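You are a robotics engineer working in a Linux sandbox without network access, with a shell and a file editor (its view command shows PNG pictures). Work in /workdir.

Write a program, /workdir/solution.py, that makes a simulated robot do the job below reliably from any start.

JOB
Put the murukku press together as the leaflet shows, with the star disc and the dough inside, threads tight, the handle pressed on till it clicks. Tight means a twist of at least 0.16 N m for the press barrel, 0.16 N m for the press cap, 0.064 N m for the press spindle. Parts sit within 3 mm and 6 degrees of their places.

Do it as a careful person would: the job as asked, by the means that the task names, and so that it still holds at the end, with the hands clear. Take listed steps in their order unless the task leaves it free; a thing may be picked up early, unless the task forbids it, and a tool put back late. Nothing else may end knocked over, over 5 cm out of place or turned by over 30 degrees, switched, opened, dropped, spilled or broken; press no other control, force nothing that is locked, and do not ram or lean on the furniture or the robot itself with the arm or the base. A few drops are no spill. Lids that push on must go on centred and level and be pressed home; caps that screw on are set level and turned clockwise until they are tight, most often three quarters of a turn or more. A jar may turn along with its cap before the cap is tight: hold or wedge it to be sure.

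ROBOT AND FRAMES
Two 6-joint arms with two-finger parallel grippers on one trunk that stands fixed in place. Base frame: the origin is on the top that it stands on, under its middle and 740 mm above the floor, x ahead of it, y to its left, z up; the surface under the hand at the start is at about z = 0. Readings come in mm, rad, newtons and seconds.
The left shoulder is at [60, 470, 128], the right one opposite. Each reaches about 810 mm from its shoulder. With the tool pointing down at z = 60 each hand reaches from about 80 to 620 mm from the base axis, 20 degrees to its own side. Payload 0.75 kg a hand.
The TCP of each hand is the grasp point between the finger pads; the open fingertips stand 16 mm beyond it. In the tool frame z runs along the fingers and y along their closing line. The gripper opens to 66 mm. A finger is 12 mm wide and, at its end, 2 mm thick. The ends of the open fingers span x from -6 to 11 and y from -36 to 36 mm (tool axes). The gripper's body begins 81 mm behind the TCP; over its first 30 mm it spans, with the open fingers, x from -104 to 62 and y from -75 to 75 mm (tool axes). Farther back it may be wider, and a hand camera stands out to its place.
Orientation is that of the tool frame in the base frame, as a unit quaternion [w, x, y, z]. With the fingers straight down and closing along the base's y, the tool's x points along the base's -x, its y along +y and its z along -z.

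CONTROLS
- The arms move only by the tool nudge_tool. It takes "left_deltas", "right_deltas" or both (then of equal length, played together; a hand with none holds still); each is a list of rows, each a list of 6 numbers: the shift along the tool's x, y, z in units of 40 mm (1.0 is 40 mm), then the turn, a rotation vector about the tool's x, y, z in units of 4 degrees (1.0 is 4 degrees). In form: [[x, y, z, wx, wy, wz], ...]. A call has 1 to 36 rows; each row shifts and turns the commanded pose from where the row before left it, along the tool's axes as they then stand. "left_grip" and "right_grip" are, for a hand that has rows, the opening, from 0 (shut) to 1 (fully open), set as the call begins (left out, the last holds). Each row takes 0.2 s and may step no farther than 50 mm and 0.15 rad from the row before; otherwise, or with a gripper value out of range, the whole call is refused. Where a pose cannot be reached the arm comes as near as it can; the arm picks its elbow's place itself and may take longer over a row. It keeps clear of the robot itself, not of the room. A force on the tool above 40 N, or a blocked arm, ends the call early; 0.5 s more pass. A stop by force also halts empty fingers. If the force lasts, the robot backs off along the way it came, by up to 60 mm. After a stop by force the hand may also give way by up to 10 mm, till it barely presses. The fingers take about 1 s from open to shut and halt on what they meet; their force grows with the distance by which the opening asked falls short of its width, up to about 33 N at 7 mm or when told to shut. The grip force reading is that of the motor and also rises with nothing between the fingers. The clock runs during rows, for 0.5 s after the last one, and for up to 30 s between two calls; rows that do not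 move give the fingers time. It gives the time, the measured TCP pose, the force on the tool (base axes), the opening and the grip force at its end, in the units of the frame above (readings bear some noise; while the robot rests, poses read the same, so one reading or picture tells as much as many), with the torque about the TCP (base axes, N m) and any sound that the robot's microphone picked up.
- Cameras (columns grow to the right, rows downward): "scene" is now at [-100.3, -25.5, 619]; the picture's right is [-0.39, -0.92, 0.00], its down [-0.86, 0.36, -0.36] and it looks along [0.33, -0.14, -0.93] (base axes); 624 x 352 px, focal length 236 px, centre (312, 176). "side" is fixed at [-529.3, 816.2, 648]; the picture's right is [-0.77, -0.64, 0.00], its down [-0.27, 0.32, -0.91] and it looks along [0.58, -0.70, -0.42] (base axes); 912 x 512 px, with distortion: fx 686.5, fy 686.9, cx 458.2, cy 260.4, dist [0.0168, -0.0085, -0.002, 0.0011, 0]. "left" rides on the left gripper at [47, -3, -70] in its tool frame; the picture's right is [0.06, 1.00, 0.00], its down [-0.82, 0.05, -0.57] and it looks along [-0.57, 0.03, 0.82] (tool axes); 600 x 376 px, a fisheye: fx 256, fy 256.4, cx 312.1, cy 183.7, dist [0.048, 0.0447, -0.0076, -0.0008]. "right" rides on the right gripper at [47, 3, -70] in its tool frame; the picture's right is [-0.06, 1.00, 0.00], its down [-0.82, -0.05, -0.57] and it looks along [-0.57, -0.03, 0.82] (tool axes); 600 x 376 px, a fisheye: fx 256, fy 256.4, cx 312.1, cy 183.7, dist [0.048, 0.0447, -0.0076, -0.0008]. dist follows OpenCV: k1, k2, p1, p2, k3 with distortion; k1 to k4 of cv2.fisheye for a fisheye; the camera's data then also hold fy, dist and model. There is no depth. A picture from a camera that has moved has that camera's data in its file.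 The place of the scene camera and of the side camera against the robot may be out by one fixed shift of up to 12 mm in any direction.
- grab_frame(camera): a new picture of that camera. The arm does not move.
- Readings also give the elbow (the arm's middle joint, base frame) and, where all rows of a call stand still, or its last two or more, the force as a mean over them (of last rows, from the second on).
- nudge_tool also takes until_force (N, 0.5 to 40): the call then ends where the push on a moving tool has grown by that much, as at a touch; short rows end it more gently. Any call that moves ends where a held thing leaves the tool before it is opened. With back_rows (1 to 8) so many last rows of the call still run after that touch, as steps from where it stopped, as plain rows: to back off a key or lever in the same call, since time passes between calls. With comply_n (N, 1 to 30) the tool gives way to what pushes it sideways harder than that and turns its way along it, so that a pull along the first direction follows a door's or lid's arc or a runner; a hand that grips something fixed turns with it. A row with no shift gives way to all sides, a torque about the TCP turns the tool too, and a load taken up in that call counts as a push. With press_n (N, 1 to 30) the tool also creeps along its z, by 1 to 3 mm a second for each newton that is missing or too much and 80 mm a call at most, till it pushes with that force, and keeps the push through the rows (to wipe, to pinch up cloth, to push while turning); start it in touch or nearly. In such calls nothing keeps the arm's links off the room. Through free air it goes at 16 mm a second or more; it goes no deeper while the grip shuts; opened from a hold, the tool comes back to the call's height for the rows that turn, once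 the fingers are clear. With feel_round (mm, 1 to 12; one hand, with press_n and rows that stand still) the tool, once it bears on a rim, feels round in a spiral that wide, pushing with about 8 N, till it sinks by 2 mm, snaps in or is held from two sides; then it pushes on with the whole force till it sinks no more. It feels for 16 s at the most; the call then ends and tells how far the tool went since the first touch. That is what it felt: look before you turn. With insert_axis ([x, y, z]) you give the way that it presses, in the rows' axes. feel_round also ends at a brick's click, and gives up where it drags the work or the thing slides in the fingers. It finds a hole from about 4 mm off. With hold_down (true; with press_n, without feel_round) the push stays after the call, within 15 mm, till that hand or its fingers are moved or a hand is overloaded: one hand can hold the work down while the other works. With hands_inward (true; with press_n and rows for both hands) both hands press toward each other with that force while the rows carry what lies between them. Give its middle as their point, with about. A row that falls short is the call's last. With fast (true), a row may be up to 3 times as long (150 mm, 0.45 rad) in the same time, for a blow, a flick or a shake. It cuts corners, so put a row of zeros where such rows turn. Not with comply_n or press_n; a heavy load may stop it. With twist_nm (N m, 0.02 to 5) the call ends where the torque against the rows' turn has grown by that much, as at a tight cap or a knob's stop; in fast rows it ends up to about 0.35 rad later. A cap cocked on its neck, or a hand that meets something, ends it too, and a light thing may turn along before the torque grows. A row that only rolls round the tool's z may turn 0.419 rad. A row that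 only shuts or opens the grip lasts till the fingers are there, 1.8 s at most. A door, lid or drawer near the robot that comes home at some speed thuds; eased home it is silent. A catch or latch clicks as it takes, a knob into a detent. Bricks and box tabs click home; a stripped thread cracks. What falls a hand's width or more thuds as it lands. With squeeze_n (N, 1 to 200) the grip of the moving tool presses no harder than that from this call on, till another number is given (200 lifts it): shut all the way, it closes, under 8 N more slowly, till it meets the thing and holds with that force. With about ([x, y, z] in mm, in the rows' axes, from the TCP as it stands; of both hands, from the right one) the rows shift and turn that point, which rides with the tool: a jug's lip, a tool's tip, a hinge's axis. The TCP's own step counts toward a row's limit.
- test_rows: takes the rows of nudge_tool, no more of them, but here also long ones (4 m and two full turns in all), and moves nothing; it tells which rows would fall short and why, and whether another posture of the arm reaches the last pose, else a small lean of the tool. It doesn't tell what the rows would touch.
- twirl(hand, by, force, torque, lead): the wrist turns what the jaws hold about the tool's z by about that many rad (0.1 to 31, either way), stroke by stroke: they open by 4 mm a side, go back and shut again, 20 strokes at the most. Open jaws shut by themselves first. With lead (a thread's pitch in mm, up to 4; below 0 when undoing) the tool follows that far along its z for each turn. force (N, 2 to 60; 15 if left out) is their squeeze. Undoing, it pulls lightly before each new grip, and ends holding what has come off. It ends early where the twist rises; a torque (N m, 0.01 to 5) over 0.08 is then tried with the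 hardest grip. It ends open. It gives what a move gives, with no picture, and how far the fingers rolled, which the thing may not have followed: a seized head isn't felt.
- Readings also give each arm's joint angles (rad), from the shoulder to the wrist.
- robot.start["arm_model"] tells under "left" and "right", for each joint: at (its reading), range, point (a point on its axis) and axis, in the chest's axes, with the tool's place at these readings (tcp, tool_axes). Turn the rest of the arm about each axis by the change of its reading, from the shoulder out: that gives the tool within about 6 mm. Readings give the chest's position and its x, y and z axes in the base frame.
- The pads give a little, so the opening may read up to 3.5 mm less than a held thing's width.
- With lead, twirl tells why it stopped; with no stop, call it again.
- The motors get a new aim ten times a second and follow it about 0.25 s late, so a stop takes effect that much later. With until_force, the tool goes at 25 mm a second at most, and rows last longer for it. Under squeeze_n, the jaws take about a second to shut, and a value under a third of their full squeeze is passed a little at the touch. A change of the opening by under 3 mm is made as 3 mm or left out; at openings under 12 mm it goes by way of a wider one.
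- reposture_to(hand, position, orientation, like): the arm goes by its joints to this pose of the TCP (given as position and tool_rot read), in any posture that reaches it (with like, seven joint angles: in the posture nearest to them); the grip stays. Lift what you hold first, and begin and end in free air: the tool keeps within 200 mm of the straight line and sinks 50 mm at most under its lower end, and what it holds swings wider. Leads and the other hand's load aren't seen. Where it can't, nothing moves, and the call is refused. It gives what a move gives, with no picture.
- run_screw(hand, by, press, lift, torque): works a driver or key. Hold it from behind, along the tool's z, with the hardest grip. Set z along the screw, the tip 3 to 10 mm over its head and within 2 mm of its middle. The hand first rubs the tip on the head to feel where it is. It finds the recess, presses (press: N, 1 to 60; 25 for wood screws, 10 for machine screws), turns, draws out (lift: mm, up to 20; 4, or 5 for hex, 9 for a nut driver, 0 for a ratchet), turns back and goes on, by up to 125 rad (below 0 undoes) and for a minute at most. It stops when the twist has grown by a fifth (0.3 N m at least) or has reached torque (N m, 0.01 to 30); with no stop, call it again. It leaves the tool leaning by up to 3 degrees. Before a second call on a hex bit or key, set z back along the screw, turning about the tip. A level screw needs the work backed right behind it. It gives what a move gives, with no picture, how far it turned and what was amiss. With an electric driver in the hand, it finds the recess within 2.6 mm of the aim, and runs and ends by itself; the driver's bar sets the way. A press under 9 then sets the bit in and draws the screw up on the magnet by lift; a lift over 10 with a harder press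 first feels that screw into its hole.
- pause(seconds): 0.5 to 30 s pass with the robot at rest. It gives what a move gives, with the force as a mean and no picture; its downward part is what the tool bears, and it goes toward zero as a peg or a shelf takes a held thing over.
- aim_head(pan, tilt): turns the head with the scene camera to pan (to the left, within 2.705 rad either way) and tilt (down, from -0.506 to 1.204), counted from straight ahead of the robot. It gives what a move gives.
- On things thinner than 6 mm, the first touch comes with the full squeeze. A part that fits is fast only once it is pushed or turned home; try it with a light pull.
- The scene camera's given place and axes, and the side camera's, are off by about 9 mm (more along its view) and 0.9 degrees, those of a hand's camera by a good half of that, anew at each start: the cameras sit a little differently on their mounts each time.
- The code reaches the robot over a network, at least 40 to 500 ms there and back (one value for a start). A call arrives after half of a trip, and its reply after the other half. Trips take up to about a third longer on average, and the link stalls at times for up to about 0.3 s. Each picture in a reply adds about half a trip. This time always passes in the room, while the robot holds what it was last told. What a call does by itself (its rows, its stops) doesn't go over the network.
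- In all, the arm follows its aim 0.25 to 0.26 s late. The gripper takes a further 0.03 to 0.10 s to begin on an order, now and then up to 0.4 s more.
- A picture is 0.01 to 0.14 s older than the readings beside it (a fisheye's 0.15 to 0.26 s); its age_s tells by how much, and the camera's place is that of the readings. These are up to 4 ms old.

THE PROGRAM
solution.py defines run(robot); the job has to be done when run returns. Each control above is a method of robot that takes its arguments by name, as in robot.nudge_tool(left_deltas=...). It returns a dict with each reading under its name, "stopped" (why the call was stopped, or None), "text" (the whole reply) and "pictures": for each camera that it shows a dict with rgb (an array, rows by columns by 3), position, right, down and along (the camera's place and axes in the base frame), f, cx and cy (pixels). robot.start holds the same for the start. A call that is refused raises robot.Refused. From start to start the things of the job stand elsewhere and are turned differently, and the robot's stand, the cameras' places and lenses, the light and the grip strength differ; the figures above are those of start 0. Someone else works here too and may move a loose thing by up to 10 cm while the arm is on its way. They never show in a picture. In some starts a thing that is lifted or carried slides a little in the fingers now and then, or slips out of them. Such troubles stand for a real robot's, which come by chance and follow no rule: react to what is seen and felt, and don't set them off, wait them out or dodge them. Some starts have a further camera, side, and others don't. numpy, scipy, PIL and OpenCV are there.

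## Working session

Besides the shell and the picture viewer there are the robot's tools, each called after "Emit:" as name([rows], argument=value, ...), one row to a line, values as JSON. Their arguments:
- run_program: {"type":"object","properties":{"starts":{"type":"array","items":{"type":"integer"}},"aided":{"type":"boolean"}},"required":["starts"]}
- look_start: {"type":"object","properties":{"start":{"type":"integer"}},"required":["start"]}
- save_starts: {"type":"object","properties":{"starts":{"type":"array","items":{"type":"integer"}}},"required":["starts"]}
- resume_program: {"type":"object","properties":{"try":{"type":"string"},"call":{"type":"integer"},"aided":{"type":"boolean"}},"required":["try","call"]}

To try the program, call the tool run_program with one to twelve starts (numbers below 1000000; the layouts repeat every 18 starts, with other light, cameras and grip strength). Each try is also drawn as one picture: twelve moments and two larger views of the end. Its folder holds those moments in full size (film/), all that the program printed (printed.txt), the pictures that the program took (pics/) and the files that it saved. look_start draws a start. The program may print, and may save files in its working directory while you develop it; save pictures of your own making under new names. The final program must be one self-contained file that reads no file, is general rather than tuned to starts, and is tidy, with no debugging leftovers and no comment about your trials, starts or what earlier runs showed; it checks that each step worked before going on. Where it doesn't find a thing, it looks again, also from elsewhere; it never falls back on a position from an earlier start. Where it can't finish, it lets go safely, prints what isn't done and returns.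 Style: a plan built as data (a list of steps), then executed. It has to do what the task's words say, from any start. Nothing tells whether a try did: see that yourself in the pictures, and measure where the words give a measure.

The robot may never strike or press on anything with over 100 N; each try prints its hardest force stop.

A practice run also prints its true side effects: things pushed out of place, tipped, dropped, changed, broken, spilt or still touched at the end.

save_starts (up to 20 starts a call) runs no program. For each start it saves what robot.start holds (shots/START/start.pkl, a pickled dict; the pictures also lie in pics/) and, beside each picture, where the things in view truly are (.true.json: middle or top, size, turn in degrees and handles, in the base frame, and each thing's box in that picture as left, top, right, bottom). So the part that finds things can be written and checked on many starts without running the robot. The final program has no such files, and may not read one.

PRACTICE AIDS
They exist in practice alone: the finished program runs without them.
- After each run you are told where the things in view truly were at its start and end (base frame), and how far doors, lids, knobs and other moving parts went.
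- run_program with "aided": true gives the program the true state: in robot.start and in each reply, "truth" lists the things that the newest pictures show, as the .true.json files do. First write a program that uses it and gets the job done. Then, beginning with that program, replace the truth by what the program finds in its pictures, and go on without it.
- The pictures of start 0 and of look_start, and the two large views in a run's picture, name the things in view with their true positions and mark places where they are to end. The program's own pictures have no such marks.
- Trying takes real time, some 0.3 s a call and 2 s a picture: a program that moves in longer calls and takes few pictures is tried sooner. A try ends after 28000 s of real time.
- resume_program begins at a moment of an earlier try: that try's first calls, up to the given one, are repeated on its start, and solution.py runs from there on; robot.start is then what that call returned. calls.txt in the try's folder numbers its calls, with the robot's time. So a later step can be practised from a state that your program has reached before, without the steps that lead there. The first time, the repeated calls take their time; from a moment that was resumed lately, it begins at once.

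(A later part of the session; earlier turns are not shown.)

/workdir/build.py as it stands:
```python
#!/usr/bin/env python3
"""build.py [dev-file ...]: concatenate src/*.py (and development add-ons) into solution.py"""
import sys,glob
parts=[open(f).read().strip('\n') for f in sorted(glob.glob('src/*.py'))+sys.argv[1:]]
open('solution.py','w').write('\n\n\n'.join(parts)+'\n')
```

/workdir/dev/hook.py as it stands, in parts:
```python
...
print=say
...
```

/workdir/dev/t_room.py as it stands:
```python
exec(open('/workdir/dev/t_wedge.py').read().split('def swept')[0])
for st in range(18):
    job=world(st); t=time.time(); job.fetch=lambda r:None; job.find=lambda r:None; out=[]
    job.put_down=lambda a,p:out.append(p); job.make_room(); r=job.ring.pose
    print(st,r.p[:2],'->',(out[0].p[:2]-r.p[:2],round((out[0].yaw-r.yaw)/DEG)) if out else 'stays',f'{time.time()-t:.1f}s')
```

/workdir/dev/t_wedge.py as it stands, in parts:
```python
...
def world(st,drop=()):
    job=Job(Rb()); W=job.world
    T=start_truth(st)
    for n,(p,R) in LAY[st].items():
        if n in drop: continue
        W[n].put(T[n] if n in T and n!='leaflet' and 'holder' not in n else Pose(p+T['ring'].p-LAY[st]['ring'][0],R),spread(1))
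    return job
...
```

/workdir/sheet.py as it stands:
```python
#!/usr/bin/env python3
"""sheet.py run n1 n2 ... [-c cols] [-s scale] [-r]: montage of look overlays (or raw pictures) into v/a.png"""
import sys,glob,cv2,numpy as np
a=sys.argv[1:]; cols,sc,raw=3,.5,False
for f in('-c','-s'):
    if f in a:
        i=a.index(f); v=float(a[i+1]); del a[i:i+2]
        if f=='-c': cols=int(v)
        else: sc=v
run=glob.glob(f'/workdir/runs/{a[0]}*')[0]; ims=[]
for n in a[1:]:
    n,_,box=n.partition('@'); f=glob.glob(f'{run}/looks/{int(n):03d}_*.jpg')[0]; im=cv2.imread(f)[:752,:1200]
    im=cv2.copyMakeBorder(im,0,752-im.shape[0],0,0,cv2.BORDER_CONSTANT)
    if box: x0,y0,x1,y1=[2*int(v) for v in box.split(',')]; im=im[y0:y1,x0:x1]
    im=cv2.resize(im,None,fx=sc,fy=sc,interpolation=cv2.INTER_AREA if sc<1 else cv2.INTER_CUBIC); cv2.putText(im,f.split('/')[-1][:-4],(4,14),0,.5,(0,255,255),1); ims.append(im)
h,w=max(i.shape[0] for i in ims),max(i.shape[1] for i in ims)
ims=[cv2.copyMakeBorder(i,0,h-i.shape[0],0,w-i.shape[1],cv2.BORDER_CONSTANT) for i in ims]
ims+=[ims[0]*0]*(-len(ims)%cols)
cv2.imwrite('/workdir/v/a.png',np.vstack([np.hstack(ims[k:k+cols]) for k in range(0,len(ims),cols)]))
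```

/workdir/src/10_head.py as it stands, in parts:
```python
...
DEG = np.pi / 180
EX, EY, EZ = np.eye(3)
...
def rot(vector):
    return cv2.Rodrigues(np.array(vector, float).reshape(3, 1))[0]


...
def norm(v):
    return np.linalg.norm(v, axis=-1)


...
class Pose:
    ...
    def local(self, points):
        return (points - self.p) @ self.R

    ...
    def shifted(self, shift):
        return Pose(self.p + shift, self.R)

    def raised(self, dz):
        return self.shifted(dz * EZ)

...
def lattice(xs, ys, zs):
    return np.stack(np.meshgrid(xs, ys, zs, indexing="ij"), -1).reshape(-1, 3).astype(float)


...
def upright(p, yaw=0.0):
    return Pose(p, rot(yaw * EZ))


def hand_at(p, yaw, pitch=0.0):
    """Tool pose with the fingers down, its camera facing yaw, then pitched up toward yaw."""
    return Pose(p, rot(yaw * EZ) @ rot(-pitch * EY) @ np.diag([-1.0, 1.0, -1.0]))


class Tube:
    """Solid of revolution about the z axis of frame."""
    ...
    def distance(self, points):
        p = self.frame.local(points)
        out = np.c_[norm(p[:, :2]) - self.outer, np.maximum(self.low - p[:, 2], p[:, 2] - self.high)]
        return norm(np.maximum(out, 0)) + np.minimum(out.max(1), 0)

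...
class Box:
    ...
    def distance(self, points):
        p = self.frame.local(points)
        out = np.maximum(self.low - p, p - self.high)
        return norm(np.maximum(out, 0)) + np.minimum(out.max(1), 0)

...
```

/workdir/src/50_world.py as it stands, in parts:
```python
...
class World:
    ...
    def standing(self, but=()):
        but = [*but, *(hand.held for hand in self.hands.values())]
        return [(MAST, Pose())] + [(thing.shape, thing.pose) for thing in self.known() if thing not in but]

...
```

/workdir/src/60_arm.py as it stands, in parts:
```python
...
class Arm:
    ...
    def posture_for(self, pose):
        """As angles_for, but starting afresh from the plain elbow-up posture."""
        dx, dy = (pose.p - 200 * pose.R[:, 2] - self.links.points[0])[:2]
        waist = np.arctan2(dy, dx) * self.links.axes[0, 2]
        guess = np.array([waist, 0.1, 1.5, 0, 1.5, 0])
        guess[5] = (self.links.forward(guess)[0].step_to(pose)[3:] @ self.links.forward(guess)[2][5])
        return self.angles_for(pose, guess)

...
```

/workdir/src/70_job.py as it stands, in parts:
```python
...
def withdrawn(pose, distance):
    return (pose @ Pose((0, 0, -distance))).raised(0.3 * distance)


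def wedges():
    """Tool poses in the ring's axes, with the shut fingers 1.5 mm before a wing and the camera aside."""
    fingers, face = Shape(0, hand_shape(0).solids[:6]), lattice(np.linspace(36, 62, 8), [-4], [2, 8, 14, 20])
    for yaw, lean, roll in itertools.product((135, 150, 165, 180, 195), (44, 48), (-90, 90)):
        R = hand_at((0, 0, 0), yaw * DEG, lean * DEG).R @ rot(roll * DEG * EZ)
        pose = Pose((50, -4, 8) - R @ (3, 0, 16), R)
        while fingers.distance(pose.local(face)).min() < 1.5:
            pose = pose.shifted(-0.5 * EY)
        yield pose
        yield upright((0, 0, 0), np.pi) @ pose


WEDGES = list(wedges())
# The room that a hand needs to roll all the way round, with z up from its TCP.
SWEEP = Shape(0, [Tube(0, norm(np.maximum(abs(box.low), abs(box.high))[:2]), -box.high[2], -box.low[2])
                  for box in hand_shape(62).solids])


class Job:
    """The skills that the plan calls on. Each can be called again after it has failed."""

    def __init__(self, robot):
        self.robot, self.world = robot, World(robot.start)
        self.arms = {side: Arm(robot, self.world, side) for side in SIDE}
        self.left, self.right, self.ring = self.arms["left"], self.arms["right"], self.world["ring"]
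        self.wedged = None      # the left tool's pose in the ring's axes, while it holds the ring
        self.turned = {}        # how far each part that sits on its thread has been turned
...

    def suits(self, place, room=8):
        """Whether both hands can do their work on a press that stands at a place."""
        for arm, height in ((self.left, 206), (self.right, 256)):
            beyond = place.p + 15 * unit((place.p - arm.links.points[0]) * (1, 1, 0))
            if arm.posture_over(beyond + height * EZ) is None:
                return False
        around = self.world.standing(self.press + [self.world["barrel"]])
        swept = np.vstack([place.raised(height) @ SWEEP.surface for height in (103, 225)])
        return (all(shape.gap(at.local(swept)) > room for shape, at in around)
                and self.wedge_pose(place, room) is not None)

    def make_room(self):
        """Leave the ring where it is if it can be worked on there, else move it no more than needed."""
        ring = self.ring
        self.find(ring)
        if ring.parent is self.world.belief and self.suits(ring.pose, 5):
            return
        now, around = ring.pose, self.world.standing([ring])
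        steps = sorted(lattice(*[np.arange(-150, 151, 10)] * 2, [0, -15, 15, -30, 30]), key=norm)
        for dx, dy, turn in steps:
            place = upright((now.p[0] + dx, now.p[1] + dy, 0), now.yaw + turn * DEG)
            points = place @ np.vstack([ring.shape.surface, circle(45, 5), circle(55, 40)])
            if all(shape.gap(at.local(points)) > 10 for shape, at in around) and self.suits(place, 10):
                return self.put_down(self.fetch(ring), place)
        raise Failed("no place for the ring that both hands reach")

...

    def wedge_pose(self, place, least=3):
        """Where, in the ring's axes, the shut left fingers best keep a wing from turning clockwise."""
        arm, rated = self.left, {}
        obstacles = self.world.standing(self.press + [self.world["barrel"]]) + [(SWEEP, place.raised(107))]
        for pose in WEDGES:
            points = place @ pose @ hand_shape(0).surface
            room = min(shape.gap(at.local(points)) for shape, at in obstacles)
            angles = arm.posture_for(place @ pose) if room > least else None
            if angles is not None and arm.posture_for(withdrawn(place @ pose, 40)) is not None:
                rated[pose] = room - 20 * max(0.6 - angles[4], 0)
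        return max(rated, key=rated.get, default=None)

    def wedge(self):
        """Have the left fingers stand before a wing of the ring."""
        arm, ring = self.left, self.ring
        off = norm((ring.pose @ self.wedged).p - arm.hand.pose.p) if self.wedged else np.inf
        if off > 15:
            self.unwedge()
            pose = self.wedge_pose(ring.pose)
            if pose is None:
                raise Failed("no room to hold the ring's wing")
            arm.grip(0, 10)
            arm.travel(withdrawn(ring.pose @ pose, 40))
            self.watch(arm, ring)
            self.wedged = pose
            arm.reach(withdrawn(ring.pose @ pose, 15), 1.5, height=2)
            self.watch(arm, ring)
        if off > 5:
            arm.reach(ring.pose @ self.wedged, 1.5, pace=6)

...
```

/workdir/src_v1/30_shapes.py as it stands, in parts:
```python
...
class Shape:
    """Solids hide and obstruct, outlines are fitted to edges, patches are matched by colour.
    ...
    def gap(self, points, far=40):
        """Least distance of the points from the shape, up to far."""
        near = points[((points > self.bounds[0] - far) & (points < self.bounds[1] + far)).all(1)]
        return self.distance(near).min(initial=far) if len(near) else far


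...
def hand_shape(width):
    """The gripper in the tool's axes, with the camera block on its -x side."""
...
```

```bash
cd /workdir && cat > dev/t_reach.py <<'E'
exec(open('/workdir/dev/t_wedge.py').read().split('def swept')[0])
job=world(1)
place=job.ring.pose
for i,pose in enumerate(WEDGES[::2]):
    points = place @ pose @ hand_shape(0).surface
    print(i,round(SWEEP.gap(place.raised(107).local(points)),1),round(points[:,2].min(),1),end=' | ')
print()
for st in range(18):
    job=world(st); place=job.ring.pose
    print(st,[job.wedge_pose(place,r) is not None for r in (3,5,8,10,14)],[job.suits(place,r) for r in (3,5,8,10)])
E
export OMP_NUM_THREADS=1; python3 dev/t_reach.py
```

```text
0 1.4 3.8 | 1 1.5 3.8 | 2 5.4 3.5 | 3 5.4 3.5 | 4 4.1 3.8 | 5 4.1 3.8 | 6 7.3 3.5 | 7 7.3 3.5 | 8 4.1 3.8 | 9 4.1 3.8 | 10 8.6 3.5 | 11 8.9 3.5 | 12 4.1 3.8 | 13 4.1 3.8 | 14 7.1 3.5 | 15 7.1 3.5 | 16 0.6 3.8 | 17 -0.7 3.8 | 18 5.4 3.5 | 19 5.4 3.5 | 
0 [True, True, True, False, False] [False, False, False, False]
1 [True, True, True, False, False] [True, True, True, False]
2 [True, True, True, False, False] [False, False, False, False]
3 [True, True, True, False, False] [False, False, False, False]
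4 [True, True, True, False, False] [False, False, False, False]
5 [True, True, True, False, False] [True, True, True, False]
6 [True, True, True, False, False] [True, True, True, False]
7 [False, False, False, False, False] [False, False, False, False]
8 [True, True, True, False, False] [True, True, True, False]
9 [True, True, True, False, False] [False, False, False, False]
10 [True, True, False, False, False] [False, False, False, False]
11 [True, True, True, False, False] [False, False, False, False]
12 [True, True, False, False, False] [True, True, False, False]
13 [True, True, False, False, False] [False, False, False, False]
14 [True, True, True, False, False] [False, False, False, False]
15 [True, True, True, False, False] [False, False, False, False]
16 [True, True, True, False, False] [False, False, False, False]
17 [True, True, True, False, False] [False, False, False, False]
```

```bash
cd /workdir && cat > dev/sub.py <<'E'
def sub(f,*pairs):
    s=open('/workdir/'+f).read()
    for a,b in pairs:
        assert a in s,(f,a)
        s=s.replace(a,b)
    open('/workdir/'+f,'w').write(s)
def cut(f,a,b,new):
    s=open('/workdir/'+f).read(); i=s.index(a); j=s.index(b,i) if b else len(s)
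    open('/workdir/'+f,'w').write(s[:i]+new+s[j:])
E
python3 - <<'E'
exec(open('dev/sub.py').read())
f='src/70_job.py'
cut(f,'def wedges():','class Job:','''def wedges():
    """Poses of the shut left fingers 1.5 mm before a wing, in the ring's axes, and their gaps to SWEEP."""
    fingers, face = Shape(0, hand_shape(0).solids[:6]), lattice(np.linspace(36, 62, 8), [-4], [2, 8, 14, 20])
    for yaw, lean, roll in itertools.product((135, 150, 165, 180, 195), (44, 48), (-90, 90)):
        R = hand_at((0, 0, 0), yaw * DEG, lean * DEG).R @ rot(roll * DEG * EZ)
        pose = Pose((50, -4, 8) - R @ (3, 0, 16), R)
        while fingers.distance(pose.local(face)).min() < 1.5:
            pose = pose.shifted(-0.5 * EY)
        gap = SWEEP.gap(pose.raised(-107) @ hand_shape(0).surface)
        if gap > 4:
            yield pose, gap
            yield upright((0, 0, 0), np.pi) @ pose, gap


# The room that a hand needs to roll all the way round, with z up from its TCP.
SWEEP = Shape(0, [Tube(0, norm(np.maximum(abs(box.low), abs(box.high))[:2]), -box.high[2], -box.low[2])
                  for box in hand_shape(62).solids])
WEDGES = list(wedges())


''')
cut(f,'    def wedge_pose(','    def wedge(self)','''    def wedge_pose(self, place, least=2):
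        """Where, in the ring's axes, the shut left fingers best keep a wing from turning clockwise."""
        arm, rated = self.left, {}
        obstacles = self.world.standing(self.press + [self.world["barrel"]])
        for pose, gap in WEDGES:
            points = np.vstack([withdrawn(place @ pose, back) @ hand_shape(0).surface for back in (0, 40)])
            room = min(shape.gap(at.local(points)) for shape, at in obstacles)
            angles = arm.posture_for(place @ pose) if room > least else None
            if angles is not None and arm.posture_for(withdrawn(place @ pose, 40)) is not None:
                rated[pose] = min(room / 2, gap) - 20 * max(0.6 - angles[4], 0)
        return max(rated, key=rated.get, default=None)

''')
sub(f,('def suits(self, place, room=8):','def suits(self, place, room):'),
('''can do their work on a press that stands at a place."""''','''can do their work on a press at a place, with some room to spare."""'''),
('place.p + 15 * unit','place.p + 1.6 * room * unit'),('self.suits(ring.pose, 5)','self.suits(ring.pose, 9)'),
('''        for dx, dy, turn in steps:''','''        for room, (dx, dy, turn) in itertools.product((15, 8), steps):'''),('self.suits(place, 10)','self.suits(place, room)'))
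E
export OMP_NUM_THREADS=1; python3 dev/t_room.py
```

```text
0 [119. -76.] -> (array([ 0., 40.]), 0) 1.8s
1 [113. -11.] -> stays 0.1s
2 [133. -65.] -> (array([ 0., 30.]), 0) 0.9s
3 [128. -50.] -> (array([-10.,  10.]), 0) 0.2s
4 [185. -57.] -> (array([ 0., 30.]), 0) 0.9s
5 [183. -13.] -> stays 0.1s
6 [104.  12.] -> stays 0.1s
7 [111. -32.] -> (array([0., 0.]), 15) 0.3s
8 [114. -23.] -> stays 0.2s
9 [176. -45.] -> (array([ 0., 20.]), 0) 0.4s
10 [188.  62.] -> (array([-50., -60.]), 0) 5.5s
11 [158. -60.] -> (array([ 0., 30.]), 0) 0.9s
12 [128. -19.] -> stays 0.1s
13 [169.  73.] -> (array([-10., -70.]), 0) 8.0s
14 [143.  78.] -> (array([-10., -70.]), 15) 6.3s
15 [127.  33.] -> (array([  0., -30.]), 0) 0.8s
16 [172. -61.] -> (array([ 0., 30.]), 0) 0.8s
17 [160.  57.] -> (array([ 30., -60.]), 0) 5.8s
```

```bash
cd /workdir && ./build.py dev/hook.py && python3 -c "
exec(open('solution.py').read())"
```

```text
(no output)
```

Emit:
run_program(starts=[0,2,13], aided=true)

```text
start 0: the program ran to its end; ended at 183 s after 104 calls; force stops 0; side effects: none; picture: runs/023_start0/film.png
truly, at the start (base frame, mm): press foot ring middle [119.0, -76.0, 12.0], turned -119.0 degrees; star disc middle [66.0, 207.0, 28.0], turned -91.0 degrees; roll of dough middle [239.0, 274.0, 40.0], turned -86.0 degrees; press piston middle [68.0, -217.0, 16.0], turned -105.0 degrees; press barrel middle [179.0, 141.0, 53.0], turned -104.0 degrees; press cap middle [6.0, -296.0, 13.0], turned -81.0 degrees; press spindle middle [261.0, -247.0, 63.0], turned -103.0 degrees; press handle middle [235.0, -359.0, 28.0], turned -103.0 degrees; murukku press leaflet middle [423.0, 54.0, 133.0], turned -90.0 degrees; steel saucer middle [239.0, 274.0, 6.0],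 turned -86.0 degrees; spindle holder middle [244.0, -320.0, 19.0], turned -103.0 degrees; fine-hole disc middle [68.0, 290.0, 28.0], turned -91.0 degrees; ribbon disc middle [65.0, 124.0, 28.0], turned -91.0 degrees; disc holder middle [66.0, 207.0, 13.0], turned -91.0 degrees
truly, at the end (base frame, mm): press foot ring middle [117.0, -25.0, 12.0], turned -119.0 degrees; star disc middle [117.0, -26.0, 6.0], turned -61.0 degrees; roll of dough middle [239.0, 274.0, 40.0], turned -86.0 degrees; press piston middle [68.0, -217.0, 16.0], turned -105.0 degrees; press barrel middle [179.0, 141.0, 53.0], turned -104.0 degrees; press cap middle [6.0, -296.0, 13.0], turned -81.0 degrees; press spindle middle [261.0, -247.0, 63.0], turned -103.0 degrees; press handle middle [235.0, -359.0, 28.0], turned -103.0 degrees; fine-hole disc middle [68.0, 290.0, 28.0], turned -91.0 degrees; steel saucer middle [239.0, 274.0, 6.0], turned -86.0 degrees; disc holder middle [66.0, 207.0, 13.0], turned -91.0 degrees; spindle holder middle [244.0, -320.0, 19.0], turned -103.0 degrees; ribbon disc middle [65.0, 124.0, 28.0], turned -91.0 degrees; murukku press leaflet middle [423.0, 54.0, 133.0], turned -90.0 degrees
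@28 stand the ring where both hands reach it: no room for the right hand
@77 lay the star disc into the ring: the disc does not sit in its place
@82 lay the star disc into the ring: the disc does not sit in its place
@87 lay the star disc into the ring: the disc does not sit in its place
@92 lay the star disc into the ring: the disc does not sit in its place
@97 lay the star disc into the ring: the disc does not sit in its place
@102 lay the star disc into the ring: the disc does not sit in its place
@104 Not done: lay the star disc into the ring; set the barrel into the ring; tighten the barrel; put the dough into the barrel; put the piston onto the dough; set the cap onto the barrel; tighten the cap; set the spindle into the cap; tighten the spindle; set the handle onto the spindle; press the handle on till it clicks; take the hands away

start 2: the program ran to its end; ended at 487 s after 256 calls; force stops 0; side effects: none; picture: runs/023_start2/film.png
truly, at the start (base frame, mm): press foot ring middle [133.0, -65.0, 12.0], turned -95.0 degrees; star disc middle [-15.0, 236.0, 28.0], turned -84.0 degrees; roll of dough middle [285.0, 163.0, 40.0], turned -80.0 degrees; press piston middle [-72.0, -80.0, 16.0], turned -114.0 degrees; press barrel middle [84.0, 66.0, 53.0], turned -84.0 degrees; press cap middle [63.0, -304.0, 13.0], turned -98.0 degrees; press spindle middle [206.0, -186.0, 63.0], turned -98.0 degrees; press handle middle [189.0, -300.0, 28.0], turned -98.0 degrees; murukku press leaflet middle [406.0, -158.0, 133.0], turned -82.0 degrees; steel saucer middle [285.0, 163.0, 6.0], turned -80.0 degrees; spindle holder middle [195.0, -260.0, 19.0], turned -98.0 degrees; ribbon disc middle [-7.0, 154.0, 28.0], turned -84.0 degrees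; disc holder middle [-15.0, 236.0, 13.0], turned -84.0 degrees
truly, at the end (base frame, mm): press foot ring middle [128.0, -19.0, 12.0], turned -114.0 degrees; star disc middle [128.0, -21.0, 6.0], turned -31.0 degrees; roll of dough middle [126.0, -18.0, 42.0], turned -162.0 degrees; press piston middle [-72.0, -80.0, 16.0], turned -114.0 degrees; press barrel middle [128.0, -19.0, 60.0], turned -90.0 degrees; press cap middle [63.0, -304.0, 13.0], turned -98.0 degrees; press spindle middle [206.0, -186.0, 63.0], turned -98.0 degrees; press handle middle [189.0, -300.0, 28.0], turned -98.0 degrees; spindle holder middle [195.0, -260.0, 19.0], turned -98.0 degrees; fine-hole disc middle [-24.0, 319.0, 28.0], turned -84.0 degrees; disc holder middle [-15.0, 236.0, 13.0], turned -84.0 degrees; steel saucer middle [285.0, 163.0, 6.0], turned -80.0 degrees; ribbon disc middle [-7.0, 154.0, 28.0], turned -84.0 degrees; murukku press leaflet middle [406.0, -158.0, 133.0], turned -82.0 degrees
@18 stand the ring where both hands reach it: the ring is not where it was
@229 put the dough into the barrel: the dough does not sit in its place
@234 put the dough into the barrel: the dough does not sit in its place
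@239 put the dough into the barrel: the dough does not sit in its place
@244 put the dough into the barrel: the dough does not sit in its place
@249 put the dough into the barrel: the dough does not sit in its place
@254 put the dough into the barrel: the dough does not sit in its place
@256 Not done: put the dough into the barrel; put the piston onto the dough; set the cap onto the barrel; tighten the cap; set the spindle into the cap; tighten the spindle; set the handle onto the spindle; press the handle on till it clicks; take the hands away

start 13: the program ran to its end; ended at 183 s after 102 calls; force stops 0; side effects: none; picture: runs/023_start13/film.png
truly, at the start (base frame, mm): press foot ring middle [169.0, 73.0, 12.0], turned -102.0 degrees; star disc middle [-21.0, 226.0, 28.0], turned -84.0 degrees; roll of dough middle [246.0, 301.0, 40.0], turned -103.0 degrees; press piston middle [-24.0, -90.0, 16.0], turned -110.0 degrees; press barrel middle [105.0, 241.0, 53.0], turned -105.0 degrees; press cap middle [-21.0, -201.0, 13.0], turned -77.0 degrees; press spindle middle [189.0, -138.0, 63.0], turned -89.0 degrees; press handle middle [191.0, -253.0, 28.0], turned -89.0 degrees; steel saucer middle [246.0, 301.0, 6.0], turned -103.0 degrees; spindle holder middle [190.0, -213.0, 19.0], turned -89.0 degrees; murukku press leaflet middle [411.0, -70.0, 133.0], turned -100.0 degrees
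truly, at the end (base frame, mm): press foot ring middle [138.0, 0.0, 12.0], turned -102.0 degrees; star disc middle [138.0, 0.0, 6.0], turned -57.0 degrees; roll of dough middle [246.0, 301.0, 40.0], turned -103.0 degrees; press piston middle [-24.0, -90.0, 16.0], turned -110.0 degrees; press barrel middle [105.0, 241.0, 53.0], turned -105.0 degrees; press cap middle [-21.0, -201.0, 13.0], turned -77.0 degrees; press spindle middle [189.0, -138.0, 63.0], turned -89.0 degrees; press handle middle [191.0, -253.0, 28.0], turned -89.0 degrees; spindle holder middle [190.0, -213.0, 19.0], turned -89.0 degrees; steel saucer middle [246.0, 301.0, 6.0], turned -103.0 degrees; fine-hole disc middle [-29.0, 309.0, 28.0], turned -84.0 degrees; disc holder middle [-21.0, 226.0, 13.0], turned -84.0 degrees; ribbon disc middle [-13.0, 144.0, 28.0], turned -84.0 degrees; murukku press leaflet middle [411.0, -70.0, 133.0], turned -100.0 degrees
@75 lay the star disc into the ring: the disc does not sit in its place
@80 lay the star disc into the ring: the disc does not sit in its place
@85 lay the star disc into the ring: the disc does not sit in its place
@90 lay the star disc into the ring: the disc does not sit in its place
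@95 lay the star disc into the ring: the disc does not sit in its place
@100 lay the star disc into the ring: the disc does not sit in its place
@102 Not done: lay the star disc into the ring; set the barrel into the ring; tighten the barrel; put the dough into the barrel; put the piston onto the dough; set the cap onto the barrel; tighten the cap; set the spindle into the cap; tighten the spindle; set the handle onto the spindle; press the handle on till it clicks; take the hands away
```

```bash
cd /workdir; grep -E "LOOK|>>>" runs/023_start0/calls.log | cut -c1-260 | head -42; echo; grep -E "LOOK|>>>" runs/023_start13/calls.log | sed -n '/bring/,$p' | cut -c1-220 | head -5; echo;  grep -E "LOOK|>>>" runs/023_start2/calls.log | sed -n '/bring dough/,$p' | cut -c1-220 | head -8
```

```text
>>> @0 STEP find the parts t=0 cpu=1
   LOOK 000_scene d=2.4/0.2 discH:1.00 spinH:0.96 ring:1.00[-10.1,10.3,0.0] cap:0.69[-12.0,6.5,-0.0] hand:0.94[-8.7,7.7,-0.0] barr:0.78[-9.7,14.1,-0.5] sauc:1.00 disc:1.00[-10.9,12.5,-0.5] pist:0.88[-10.7,7.8,-0.5] doug:0.92[-10.1,13.2,0.0] spin:0.90[-8.5,8.1,
   LOOK 002_left d=11.8/5.3 barr:0.38[-5.1,1.0,-0.5]MOVED[5,-13,0][0,0,0] sauc:1.00MOVED[6,-12,0][0,0,0] disc:1.00[-5.5,0.4,-0.5]MOVED[5,-12,0][0,0,0] doug:0.82[-4.6,1.0,-0.0]MOVED[6,-12,0][0,0,0] spinH:0.98MOVED[3,-13,0][0,0,0] spin:0.82[-5.6,-5.2,-0.5]MOVED[
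   LOOK 004_right d=7.1/2.4 barr:0.90[-2.0,2.9,-0.6] pist:0.78[-1.6,-2.0,-0.5]MOVED[6,2,0][0,0,0] ring:0.91[-1.9,-0.0,-0.0]MOVED[4,2,0][0,0,0] hand:0.94[-0.1,-1.4,-0.1]MOVED[6,3,0][0,0,0] discH:0.94 spinH:1.00MOVED[6,4,0][0,0,0] doug:0.87[-2.5,3.3,-0.0] disc:0
   LOOK 005_scene d=0.3/0.0 discH:1.00 ring:1.00[-2.0,0.0,-0.0] cap:0.74[-2.7,-3.2,-0.0] barr:0.75[-2.1,2.9,-0.5] spinH:0.90 sauc:1.00 disc:1.00[-3.0,1.4,-0.5] pist:0.91[-1.7,-2.0,-0.5] doug:0.93[-2.5,3.1,-0.0] spin:0.84[-0.5,-1.1,-0.4] hand:0.87[-0.2,-1.4,-0.
   LOOK 007_right d=2.9/0.1 ring:0.87[-1.4,0.7,0.1] barr:0.86[-1.8,2.8,-0.6] discH:0.67 doug:0.92[-2.3,3.1,-0.0] disc:0.91[-2.6,1.4,-0.4] sauc:0.97 pist:0.97[-0.7,-0.5,-0.6]
   LOOK 010_left d=8.4/0.5 barr:0.64[0.6,3.3,-0.6] ring:0.90[0.1,1.4,0.2] spinH:0.99 cap:0.66[-1.3,-0.3,-0.1] pist:0.94[-0.0,0.3,-0.6] spin:0.84[0.9,0.1,-0.4] hand:0.92[0.6,0.2,-0.1] disc:1.00[0.1,2.5,-0.5] discH:0.57
>>> @10 STEP stand the ring where both hands reach it t=25.8 cpu=8
   LOOK 011_scene d=0.2/0.0 discH:1.00 ring:1.00[0.1,1.4,0.2] cap:0.66[-1.4,-0.5,-0.1] spinH:0.90 barr:0.72[0.5,3.3,-0.6] disc:1.00[0.1,2.5,-0.5] pist:0.89[-0.1,0.2,-0.6] spin:0.88[0.8,0.0,-0.4] sauc:1.00 hand:0.89[0.5,0.1,-0.1]
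   LOOK 016_right d=1.5/0.1 ring:1.00[0.3,1.6,0.3] barr:0.80[0.6,3.3,-0.7] discH:1.00 sauc:0.97 doug:0.94[0.5,3.4,-0.0] spinH:1.00
   LOOK 018_right d=0.9/0.2 ring:0.91[-0.5,2.2,0.3] sauc:1.00
   LOOK 021_right d=0.2/0.1 ring:0.87[-1.0,1.4,0.3]
   LOOK 024_right d=0.2/0.0 ring:0.76[-1.1,1.4,0.3]
   LOOK 028_right d=0.0/0.0 ring:0.80[-0.7,0.8,-0.1]
>>> @28 fetch ring est[0. 0. 0.] t0.9 y-0 turned=0.00 | ring@28 [119, -75] yaw-119 z8 t1
>>> @28 stand the ring where both hands reach it: no room for the right hand
   LOOK 030_scene d=0.2/0.0 discH:1.00 cap:0.67[-1.1,0.1,-0.1] barr:0.72[0.4,3.5,-0.7] sauc:1.00 disc:1.00[-0.1,2.6,-0.4] pist:0.85[0.0,0.9,-0.6] doug:0.90[0.3,3.6,-0.1]
>>> @30 fetch ring est[0. 0. 0.] t0.9 y-0 turned=0.00 | ring@30 [119, -76] yaw-119 z27 t1
   LOOK 032_right d=0.1/0.0 ring:0.78[-0.6,0.3,0.3] sauc:1.00
   LOOK 042_right d=0.7/0.2 ring:0.88[-0.3,1.2,0.1] discH:0.97 sauc:1.00
>>> @42 STEP lay the star disc into the ring t=77.1 cpu=15
   LOOK 043_scene d=0.2/0.0 discH:1.00 cap:0.67[-1.1,-0.2,-0.1] barr:0.71[0.2,3.3,-0.7] sauc:1.00 disc:1.00[-0.3,2.3,-0.4] pist:0.91[-0.0,0.6,-0.6] doug:0.93[0.1,3.2,-0.1] ring:0.90[-0.0,1.3,0.1]
   LOOK 048_left d=1.5/0.3 disc:1.00[-0.3,1.8,-0.5] ring:0.89[0.2,0.7,0.2] spinH:0.92 discH:0.93 pist:0.93[0.0,0.2,-0.6] cap:0.71[-1.0,-0.5,-0.2] spin:0.86[0.8,0.4,-0.6] doug:0.89[-0.0,2.8,-0.1] sauc:0.99 MISS hand(m0.67,c1.0)!
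   LOOK 050_left d=0.9/0.1 disc:0.98[-0.1,1.8,-0.5] ring:0.93[0.5,0.6,0.2] discH:0.87 pist:0.95[0.1,0.1,-0.7] spinH:1.00 sauc:1.00 cap:0.61[-0.9,-0.6,-0.2] MISS hand(m0.50,c0.6)!
   LOOK 053_left d=0.3/0.1 disc:0.95[-0.1,1.7,-0.5] ring:0.93[0.6,0.6,0.2] discH:0.79 pist:0.94[0.1,0.1,-0.7] spinH:1.00 sauc:1.00
   LOOK 055_left d=0.4/0.1 disc:0.85[-0.0,1.8,-0.5] ring:0.91[0.7,0.6,0.1] discH:0.72
   LOOK 059_left d=0.2/0.0 disc:0.91[-0.0,2.2,-0.6] ring:0.89[0.7,0.6,0.1] discH:0.76 sauc:1.00
>>> @59 fetch disc est[180.5 158.1  42.4] t0.4 y-61 turned=0.00 | disc@59 [67, 208] yaw-90 z42 t0 ring@59 [117, -25] yaw-119 z0 t0
   LOOK 060_scene d=0.1/0.0 ring:0.98[0.7,0.6,0.1] cap:0.65[-0.8,-0.7,-0.2] barr:0.74[0.5,2.6,-0.7] spinH:0.93 pist:0.90[0.2,-0.0,-0.7] discH:1.00 doug:0.97[0.3,2.5,-0.1] spin:0.84[0.9,0.1,-0.5] hand:0.90[0.7,0.2,-0.1] sauc:1.00
   LOOK 062_left d=1.5/0.3 spinH:0.99 ring:0.96[1.2,1.6,0.2] disc:0.89[0.7,1.6,-1.7] hand:0.90[0.7,0.1,-0.2]
   LOOK 065_left d=0.4/0.1 spinH:0.99 disc:0.71[1.5,1.4,-1.3] ring:0.69[1.4,1.5,0.2]
   LOOK 068_left d=0.3/0.1 spinH:1.00 disc:0.99[0.9,1.0,-1.5] ring:0.69[1.4,1.4,0.2]
>>> @68 bring disc est[-0.1 -0.7 26.8] t0.2 y-31 turned=0.00 | disc@68 [118, -25] yaw-61 z28 t1 ring@68 [117, -25] yaw-119 z0 t0
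   LOOK 075_left d=0.2/0.1 disc:0.84[1.7,2.0,3.4] spinH:0.99 ring:0.96[1.4,1.5,0.2] hand:0.92[0.7,0.2,-0.3]
   LOOK 077_left d=1.0/0.2 disc:0.88[0.7,2.2,4.5] ring:1.00[0.5,1.5,0.2] discH:1.00
>>> @77 lay the star disc into the ring: the disc does not sit in its place
   LOOK 078_scene d=0.5/0.0 discH:1.00 cap:0.68[-0.9,-0.7,-0.2] spinH:0.93 pist:0.92[0.1,-0.1,-0.7] spin:0.84[0.6,0.1,-0.6] barr:0.68[0.4,2.4,-0.7] ring:0.90[0.8,1.1,0.2] hand:0.88[0.7,0.2,-0.3] sauc:1.00 MISS disc(m1.64,c0.7,f0.07)
   LOOK 080_left d=0.1/0.0 disc:0.88[0.8,1.9,4.7] ring:1.00[0.6,1.2,0.2] discH:1.00
   LOOK 082_left d=0.3/0.2 disc:0.84[0.8,2.0,4.9] spinH:1.00 ring:0.95[0.6,1.2,0.2] hand:0.96[0.7,0.3,-0.3]
>>> @82 lay the star disc into the ring: the disc does not sit in its place
   LOOK 083_scene d=0.3/0.0 discH:1.00 cap:0.68[-0.9,-0.7,-0.2] spinH:0.93 pist:0.91[0.0,-0.0,-0.7] spin:0.91[0.6,0.1,-0.6] hand:0.89[0.7,0.3,-0.3] ring:0.75[0.7,1.2,0.2] sauc:1.00 MISS disc(m1.55,c1.0,f0.11)
   LOOK 085_left d=0.1/0.0 disc:0.81[0.9,1.8,4.9] spinH:0.99 ring:0.95[0.8,1.2,0.2] hand:0.94[0.7,0.2,-0.3]

>>> @66 bring disc est[-0.9  0.2 27.3] t0.3 y-48 turned=0.00 | disc@66 [139, 0] yaw-55 z28 t0 ring@66 [139, 1] yaw-102 z0 t0
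   LOOK 073_left d=0.4/0.1 disc:0.84[3.4,3.1,3.7] spinH:1.00 ring:0.94[3.2,2.7,0.3] hand:0.91[2.9,2.4,-0.3] pist:0.92[2.6,1.5,-0.8]
   LOOK 075_left d=0.8/0.1 disc:0.73[3.7,3.3,3.7] cap:0.84[2.9,2.1,-0.2] pist:0.93[2.6,1.6,-0.8] ring:0.98[3.2,2.8,0.3] spinH:1.00
>>> @75 lay the star disc into the ring: the disc does not sit in its place
   LOOK 076_scene d=0.1/0.0 discH:1.00 cap:0.74[2.8,2.0,-0.2] barr:0.78[3.8,3.0,-0.5] spinH:1.00 hand:0.94[2.9,2.5,-0.3] pist:0.93[2.6,1.5,-0.9] spin:0.95[3.1,2.3,-0.6]

>>> @218 bring dough est[  0.3   0.7 115.5] t0.2 y28 turned=0.00 | doug@218 [122, -31] yaw-155 z120 t3 ring@218 [119, -34] yaw-112 z0 t0
   LOOK 220_left d=0.1/0.1 doug:0.47[-9.1,-6.0,-5.9] barr:0.64[-5.5,-1.1,-0.6] ring:0.84[-5.5,-1.2,-0.0] spinH:1.00 discH:0.97
   LOOK 227_left d=0.2/0.1 spin:0.95[-6.4,-1.7,-0.3] spinH:0.98 MISS barr(m0.46,c1.0)! doug(m1.08,c0.6,f0.00)
   LOOK 229_left d=1.1/0.2 spin:0.92[-6.4,-1.3,0.2] spinH:0.88 hand:0.96[-6.9,-2.1,-0.2] pist:1.00[-5.4,0.0,-1.1] sauc:1.00 MISS barr(m0.56,c1.0)! doug(m1.12,c0.6,f0.27) ring(m1.10,c0.3,f0.34)
>>> @229 put the dough into the barrel: the dough does not sit in its place
   LOOK 230_scene d=0.0/0.0 discH:1.00 cap:0.85[-6.9,-0.8,-0.5] hand:0.95[-6.9,-2.1,-0.2] pist:0.88[-5.4,0.0,-1.1] spinH:0.69 spin:1.00[-6.1,-2.0,-0.4] sauc:1.00 doug:0.57[-1.1,5.1,-84.3]MOVED[-4,4,2][-5,-6,0] MISS barr(
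   LOOK 232_left d=0.2/0.1 spin:0.93[-6.1,-1.9,-0.2] spinH:0.83 hand:0.95[-6.9,-2.1,-0.2] pist:1.00[-5.4,0.0,-1.1] sauc:1.00 MISS barr(m0.48,c1.0)! doug(m1.06,c0.5,f0.15) ring(m0.55,c0.3)
   LOOK 234_left d=0.2/0.1 spinH:1.00 spin:0.96[-6.1,-2.0,-0.2] discH:1.00 MISS barr(m1.59,c1.0,f0.19)! doug(m1.39,c0.3,f0.25)
```

```bash
cd /workdir && sed -n '/STEP put the dough/,/does not sit/p' runs/023_start2/calls.log | cut -c1-240; python3 sheet.py 023_start2 202 208 212 216 220 227 -c 3 -s 0.5; cp v/a.png v/b.png;  python3 sheet.py 023_start0 68@200,50,420,270 75@200,0,420,220 77@200,0,420,220 -c 3 -s 1.1
```

```text
>>> @191 STEP put the dough into the barrel t=370.5 cpu=32
   LOOK 192_scene d=0.0/0.0 discH:1.00 cap:0.89[-7.1,-0.8,-0.5] hand:0.93[-7.1,-2.2,-0.2] spinH:0.70 pist:0.88[-5.5,0.1,-1.1] MISS spin(m0.37,c0.8)!
193 nudge {left: 8} t=373.1 p=[176.7,48.4,51.8] f=[1.1,-2.9,-1.9] t=[0.01,-0.02,0.02] w=0.0 g=0.1 
194 nudge {right: 27} t=379.2 p=[154.9,-259.3,234.4] f=[1.0,1.1,0.9] t=[-0.03,0.01,0.04] w=65.7 g=0.2 
195 nudge {left: 1, left_grip: 0.94, squeeze_n: 200} t=380.7 p=[176.7,49.3,52.3] f=[0.5,-2.2,-0.4] t=[0.02,0.0,-0.04] w=61.9 g=0.0 
196 nudge {left: 2} t=381.7 p=[176.7,49.3,52.3] f=[0.6,-2.4,-0.8] t=[-0.01,-0.07,-0.04] w=61.9 g=0.1 
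197 nudge {left: 20} t=386.4 p=[292.2,169.0,148.6] f=[1.4,-1.0,0.7] t=[0.05,0.02,0.04] w=61.9 g=0.1 
   LOOK 198_left d=0.5/0.1 sauc:1.00 doug:0.79[-1.5,-2.0,-0.1] MISS spin(m0.51,c0.6)!
199 nudge {left: 6} t=388.7 p=[288.3,164.6,120.4] f=[-1.0,1.9,0.0] t=[0.01,-0.05,-0.02] w=61.9 g=0.0 
   LOOK 200_left d=0.4/0.1 doug:0.87[-1.6,-1.8,-0.1] sauc:1.00 MISS spin(m1.01,c0.5)
201 nudge {left: 7} t=391.2 p=[288.0,163.8,99.1] f=[0.7,-0.2,0.7] t=[-0.03,-0.01,0.02] w=61.9 g=0.0 
   LOOK 202_left d=0.3/0.0 doug:0.87[-1.5,-1.9,-0.1] sauc:1.00
203 nudge {left: 9} t=393.9 p=[288.2,166.1,73.1] f=[0.2,-1.2,-0.7] t=[0.01,0.03,0.01] w=61.9 g=0.1 
204 nudge {left: 5} t=395.5 p=[286.3,166.0,74.4] f=[-1.0,-0.6,-1.2] t=[-0.01,-0.01,0.02] w=61.9 g=0.0 
205 nudge {left: 5} t=397.1 p=[288.2,165.0,74.4] f=[0.9,-0.2,-0.7] t=[0.01,0.05,-0.02] w=61.9 g=0.1 
   LOOK 206_left d=0.4/0.0 doug:0.94[-1.6,-1.9,-0.1] sauc:0.98
207 nudge {left: 5} t=399.0 p=[287.2,165.4,75.7] f=[-0.2,0.2,-0.6] t=[0.01,-0.04,-0.03] w=61.9 g=0.0 
208 nudge {left: 1, left_grip: 0.0, squeeze_n: 4} t=402.1 p=[286.7,164.6,75.6] f=[-0.7,0.4,0.3] t=[-0.09,0.06,0.0] w=33.6 g=8.7 
209 nudge {left: 2} t=403.1 p=[287.1,163.9,75.8] f=[1.0,-1.9,0.1] t=[0.07,0.03,-0.01] w=32.8 g=4.9 
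210 nudge {left: 8} t=405.3 p=[285.9,165.1,93.6] f=[0.1,-0.2,-1.1] t=[-0.02,-0.01,0.02] w=32.8 g=4.0 
   LOOK 211_left d=0.2/0.1 doug:0.50[1.2,-5.4,-4.1]MOVED[-8,0,4][0,-4,0] sauc:1.00
>>> @211 fetch dough est[-223.7  124.2   19.1] t3.2 y102 turned=0.00 | doug@211 [283, 163] yaw-80 z23 t1 ring@211 [119, -34] yaw-112 z0 t0
   LOOK 212_scene d=0.2/0.0 discH:1.00 spinH:0.75 cap:0.88[-7.0,-0.9,-0.5] hand:0.93[-6.9,-2.1,-0.2] barr:0.77[-3.2,-1.3,-0.6] sauc:1.00 pist:0.88[-5.5,0.0,-1.1] ring:0.78[-3.0,-1.4,-0.1] MISS spin(m0.29,c0.8)! doug(m1.35,c0.4,f0.14)
213 nudge {left: 27} t=412.6 p=[108.3,-53.2,206.5] f=[0.4,-4.9,0.6] t=[0.04,-0.01,-0.01] w=32.8 g=5.0 
   LOOK 214_left d=1.0/0.3 doug:0.43[-8.7,-5.7,-5.6] barr:0.72[-5.3,-2.4,-0.6] spinH:0.94 discH:0.88 ring:0.57[-5.2,-2.5,-0.1] spin:0.91[-5.9,-2.8,-2.4]MOVED[-101,-45,-2][0,0,0]
215 nudge {left: 8} t=415.6 p=[123.0,-32.9,199.7] f=[0.0,-1.8,-1.1] t=[-0.03,-0.02,0.03] w=32.8 g=4.0 
   LOOK 216_left d=0.7/0.1 doug:0.44[-8.9,-5.4,-6.2] barr:0.84[-5.5,-2.1,-0.7] ring:0.68[-5.4,-2.3,-0.1] spinH:1.00 spin:0.95[-5.9,-2.9,-1.7] discH:0.78
217 nudge {left: 7} t=418.1 p=[124.4,-32.5,191.0] f=[0.4,-4.1,0.4] t=[0.0,-0.03,0.01] w=32.8 g=4.5 
   LOOK 218_left d=0.2/0.1 doug:0.45[-8.3,-5.2,-5.6] barr:0.75[-5.7,-1.8,-0.7] ring:0.71[-5.6,-1.9,-0.1] spinH:1.00 discH:0.84
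>>> @218 bring dough est[  0.3   0.7 115.5] t0.2 y28 turned=0.00 | doug@218 [122, -31] yaw-155 z120 t3 ring@218 [119, -34] yaw-112 z0 t0
219 nudge {left: 7} t=420.6 p=[123.7,-31.0,180.8] f=[0.0,-6.5,1.5] t=[0.05,-0.06,-0.02] w=32.8 g=4.7 
   LOOK 220_left d=0.1/0.1 doug:0.47[-9.1,-6.0,-5.9] barr:0.64[-5.5,-1.1,-0.6] ring:0.84[-5.5,-1.2,-0.0] spinH:1.00 discH:0.97
221 nudge {left: 14} t=425.0 p=[122.1,-29.4,143.7] f=[-0.8,2.3,5.4] t=[-0.03,-0.04,-0.06] w=36.5 g=5.9 
222 nudge {left: 5} t=426.6 p=[122.4,-29.3,142.3] f=[0.0,0.6,-0.7] t=[-0.01,0.02,-0.01] w=35.3 g=1.3 
223 nudge {left: 1, left_grip: 0.67, squeeze_n: 200} t=427.6 p=[122.1,-29.7,140.5] f=[-0.4,-1.4,0.2] t=[0.0,-0.01,-0.04] w=44.3 g=0.0 
224 nudge {left: 2} t=428.5 p=[122.1,-29.7,140.5] f=[0.6,-0.4,0.5] t=[-0.01,-0.02,-0.05] w=44.3 g=0.1 
225 nudge {left: 15} t=432.3 p=[121.0,-28.1,224.7] f=[-0.8,5.1,-2.2] t=[-0.04,0.03,0.02] w=44.3 g=0.0 
226 nudge {left: 8} t=434.6 p=[102.9,-52.6,154.6] f=[-1.2,3.2,-1.3] t=[-0.02,0.0,-0.03] w=44.3 g=0.0 
   LOOK 227_left d=0.2/0.1 spin:0.95[-6.4,-1.7,-0.3] spinH:0.98 MISS barr(m0.46,c1.0)! doug(m1.08,c0.6,f0.00)
228 nudge {left: 21} t=440.2 p=[134.9,-54.6,155.1] f=[-0.6,2.6,-0.4] t=[0.01,0.03,0.0] w=44.3 g=0.8 
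   LOOK 229_left d=1.1/0.2 spin:0.92[-6.4,-1.3,0.2] spinH:0.88 hand:0.96[-6.9,-2.1,-0.2] pist:1.00[-5.4,0.0,-1.1] sauc:1.00 MISS barr(m0.56,c1.0)! doug(m1.12,c0.6,f0.27) ring(m1.10,c0.3,f0.34)
>>> @229 put the dough into the barrel: the dough does not sit in its placeTraceback (most recent call last):
  File "/workdir/sheet.py", line 12, in <module>
    n,_,box=n.partition('@'); f=glob.glob(f'{run}/looks/{int(n):03d}_*.jpg')[0]; im=cv2.imread(f)[:752,:1200]
                                ~~~~~~~~~~~~~~~~~~~~~~~~~~~~~~~~~~~~~~~~~~~~^^^
IndexError: list index out of range
```

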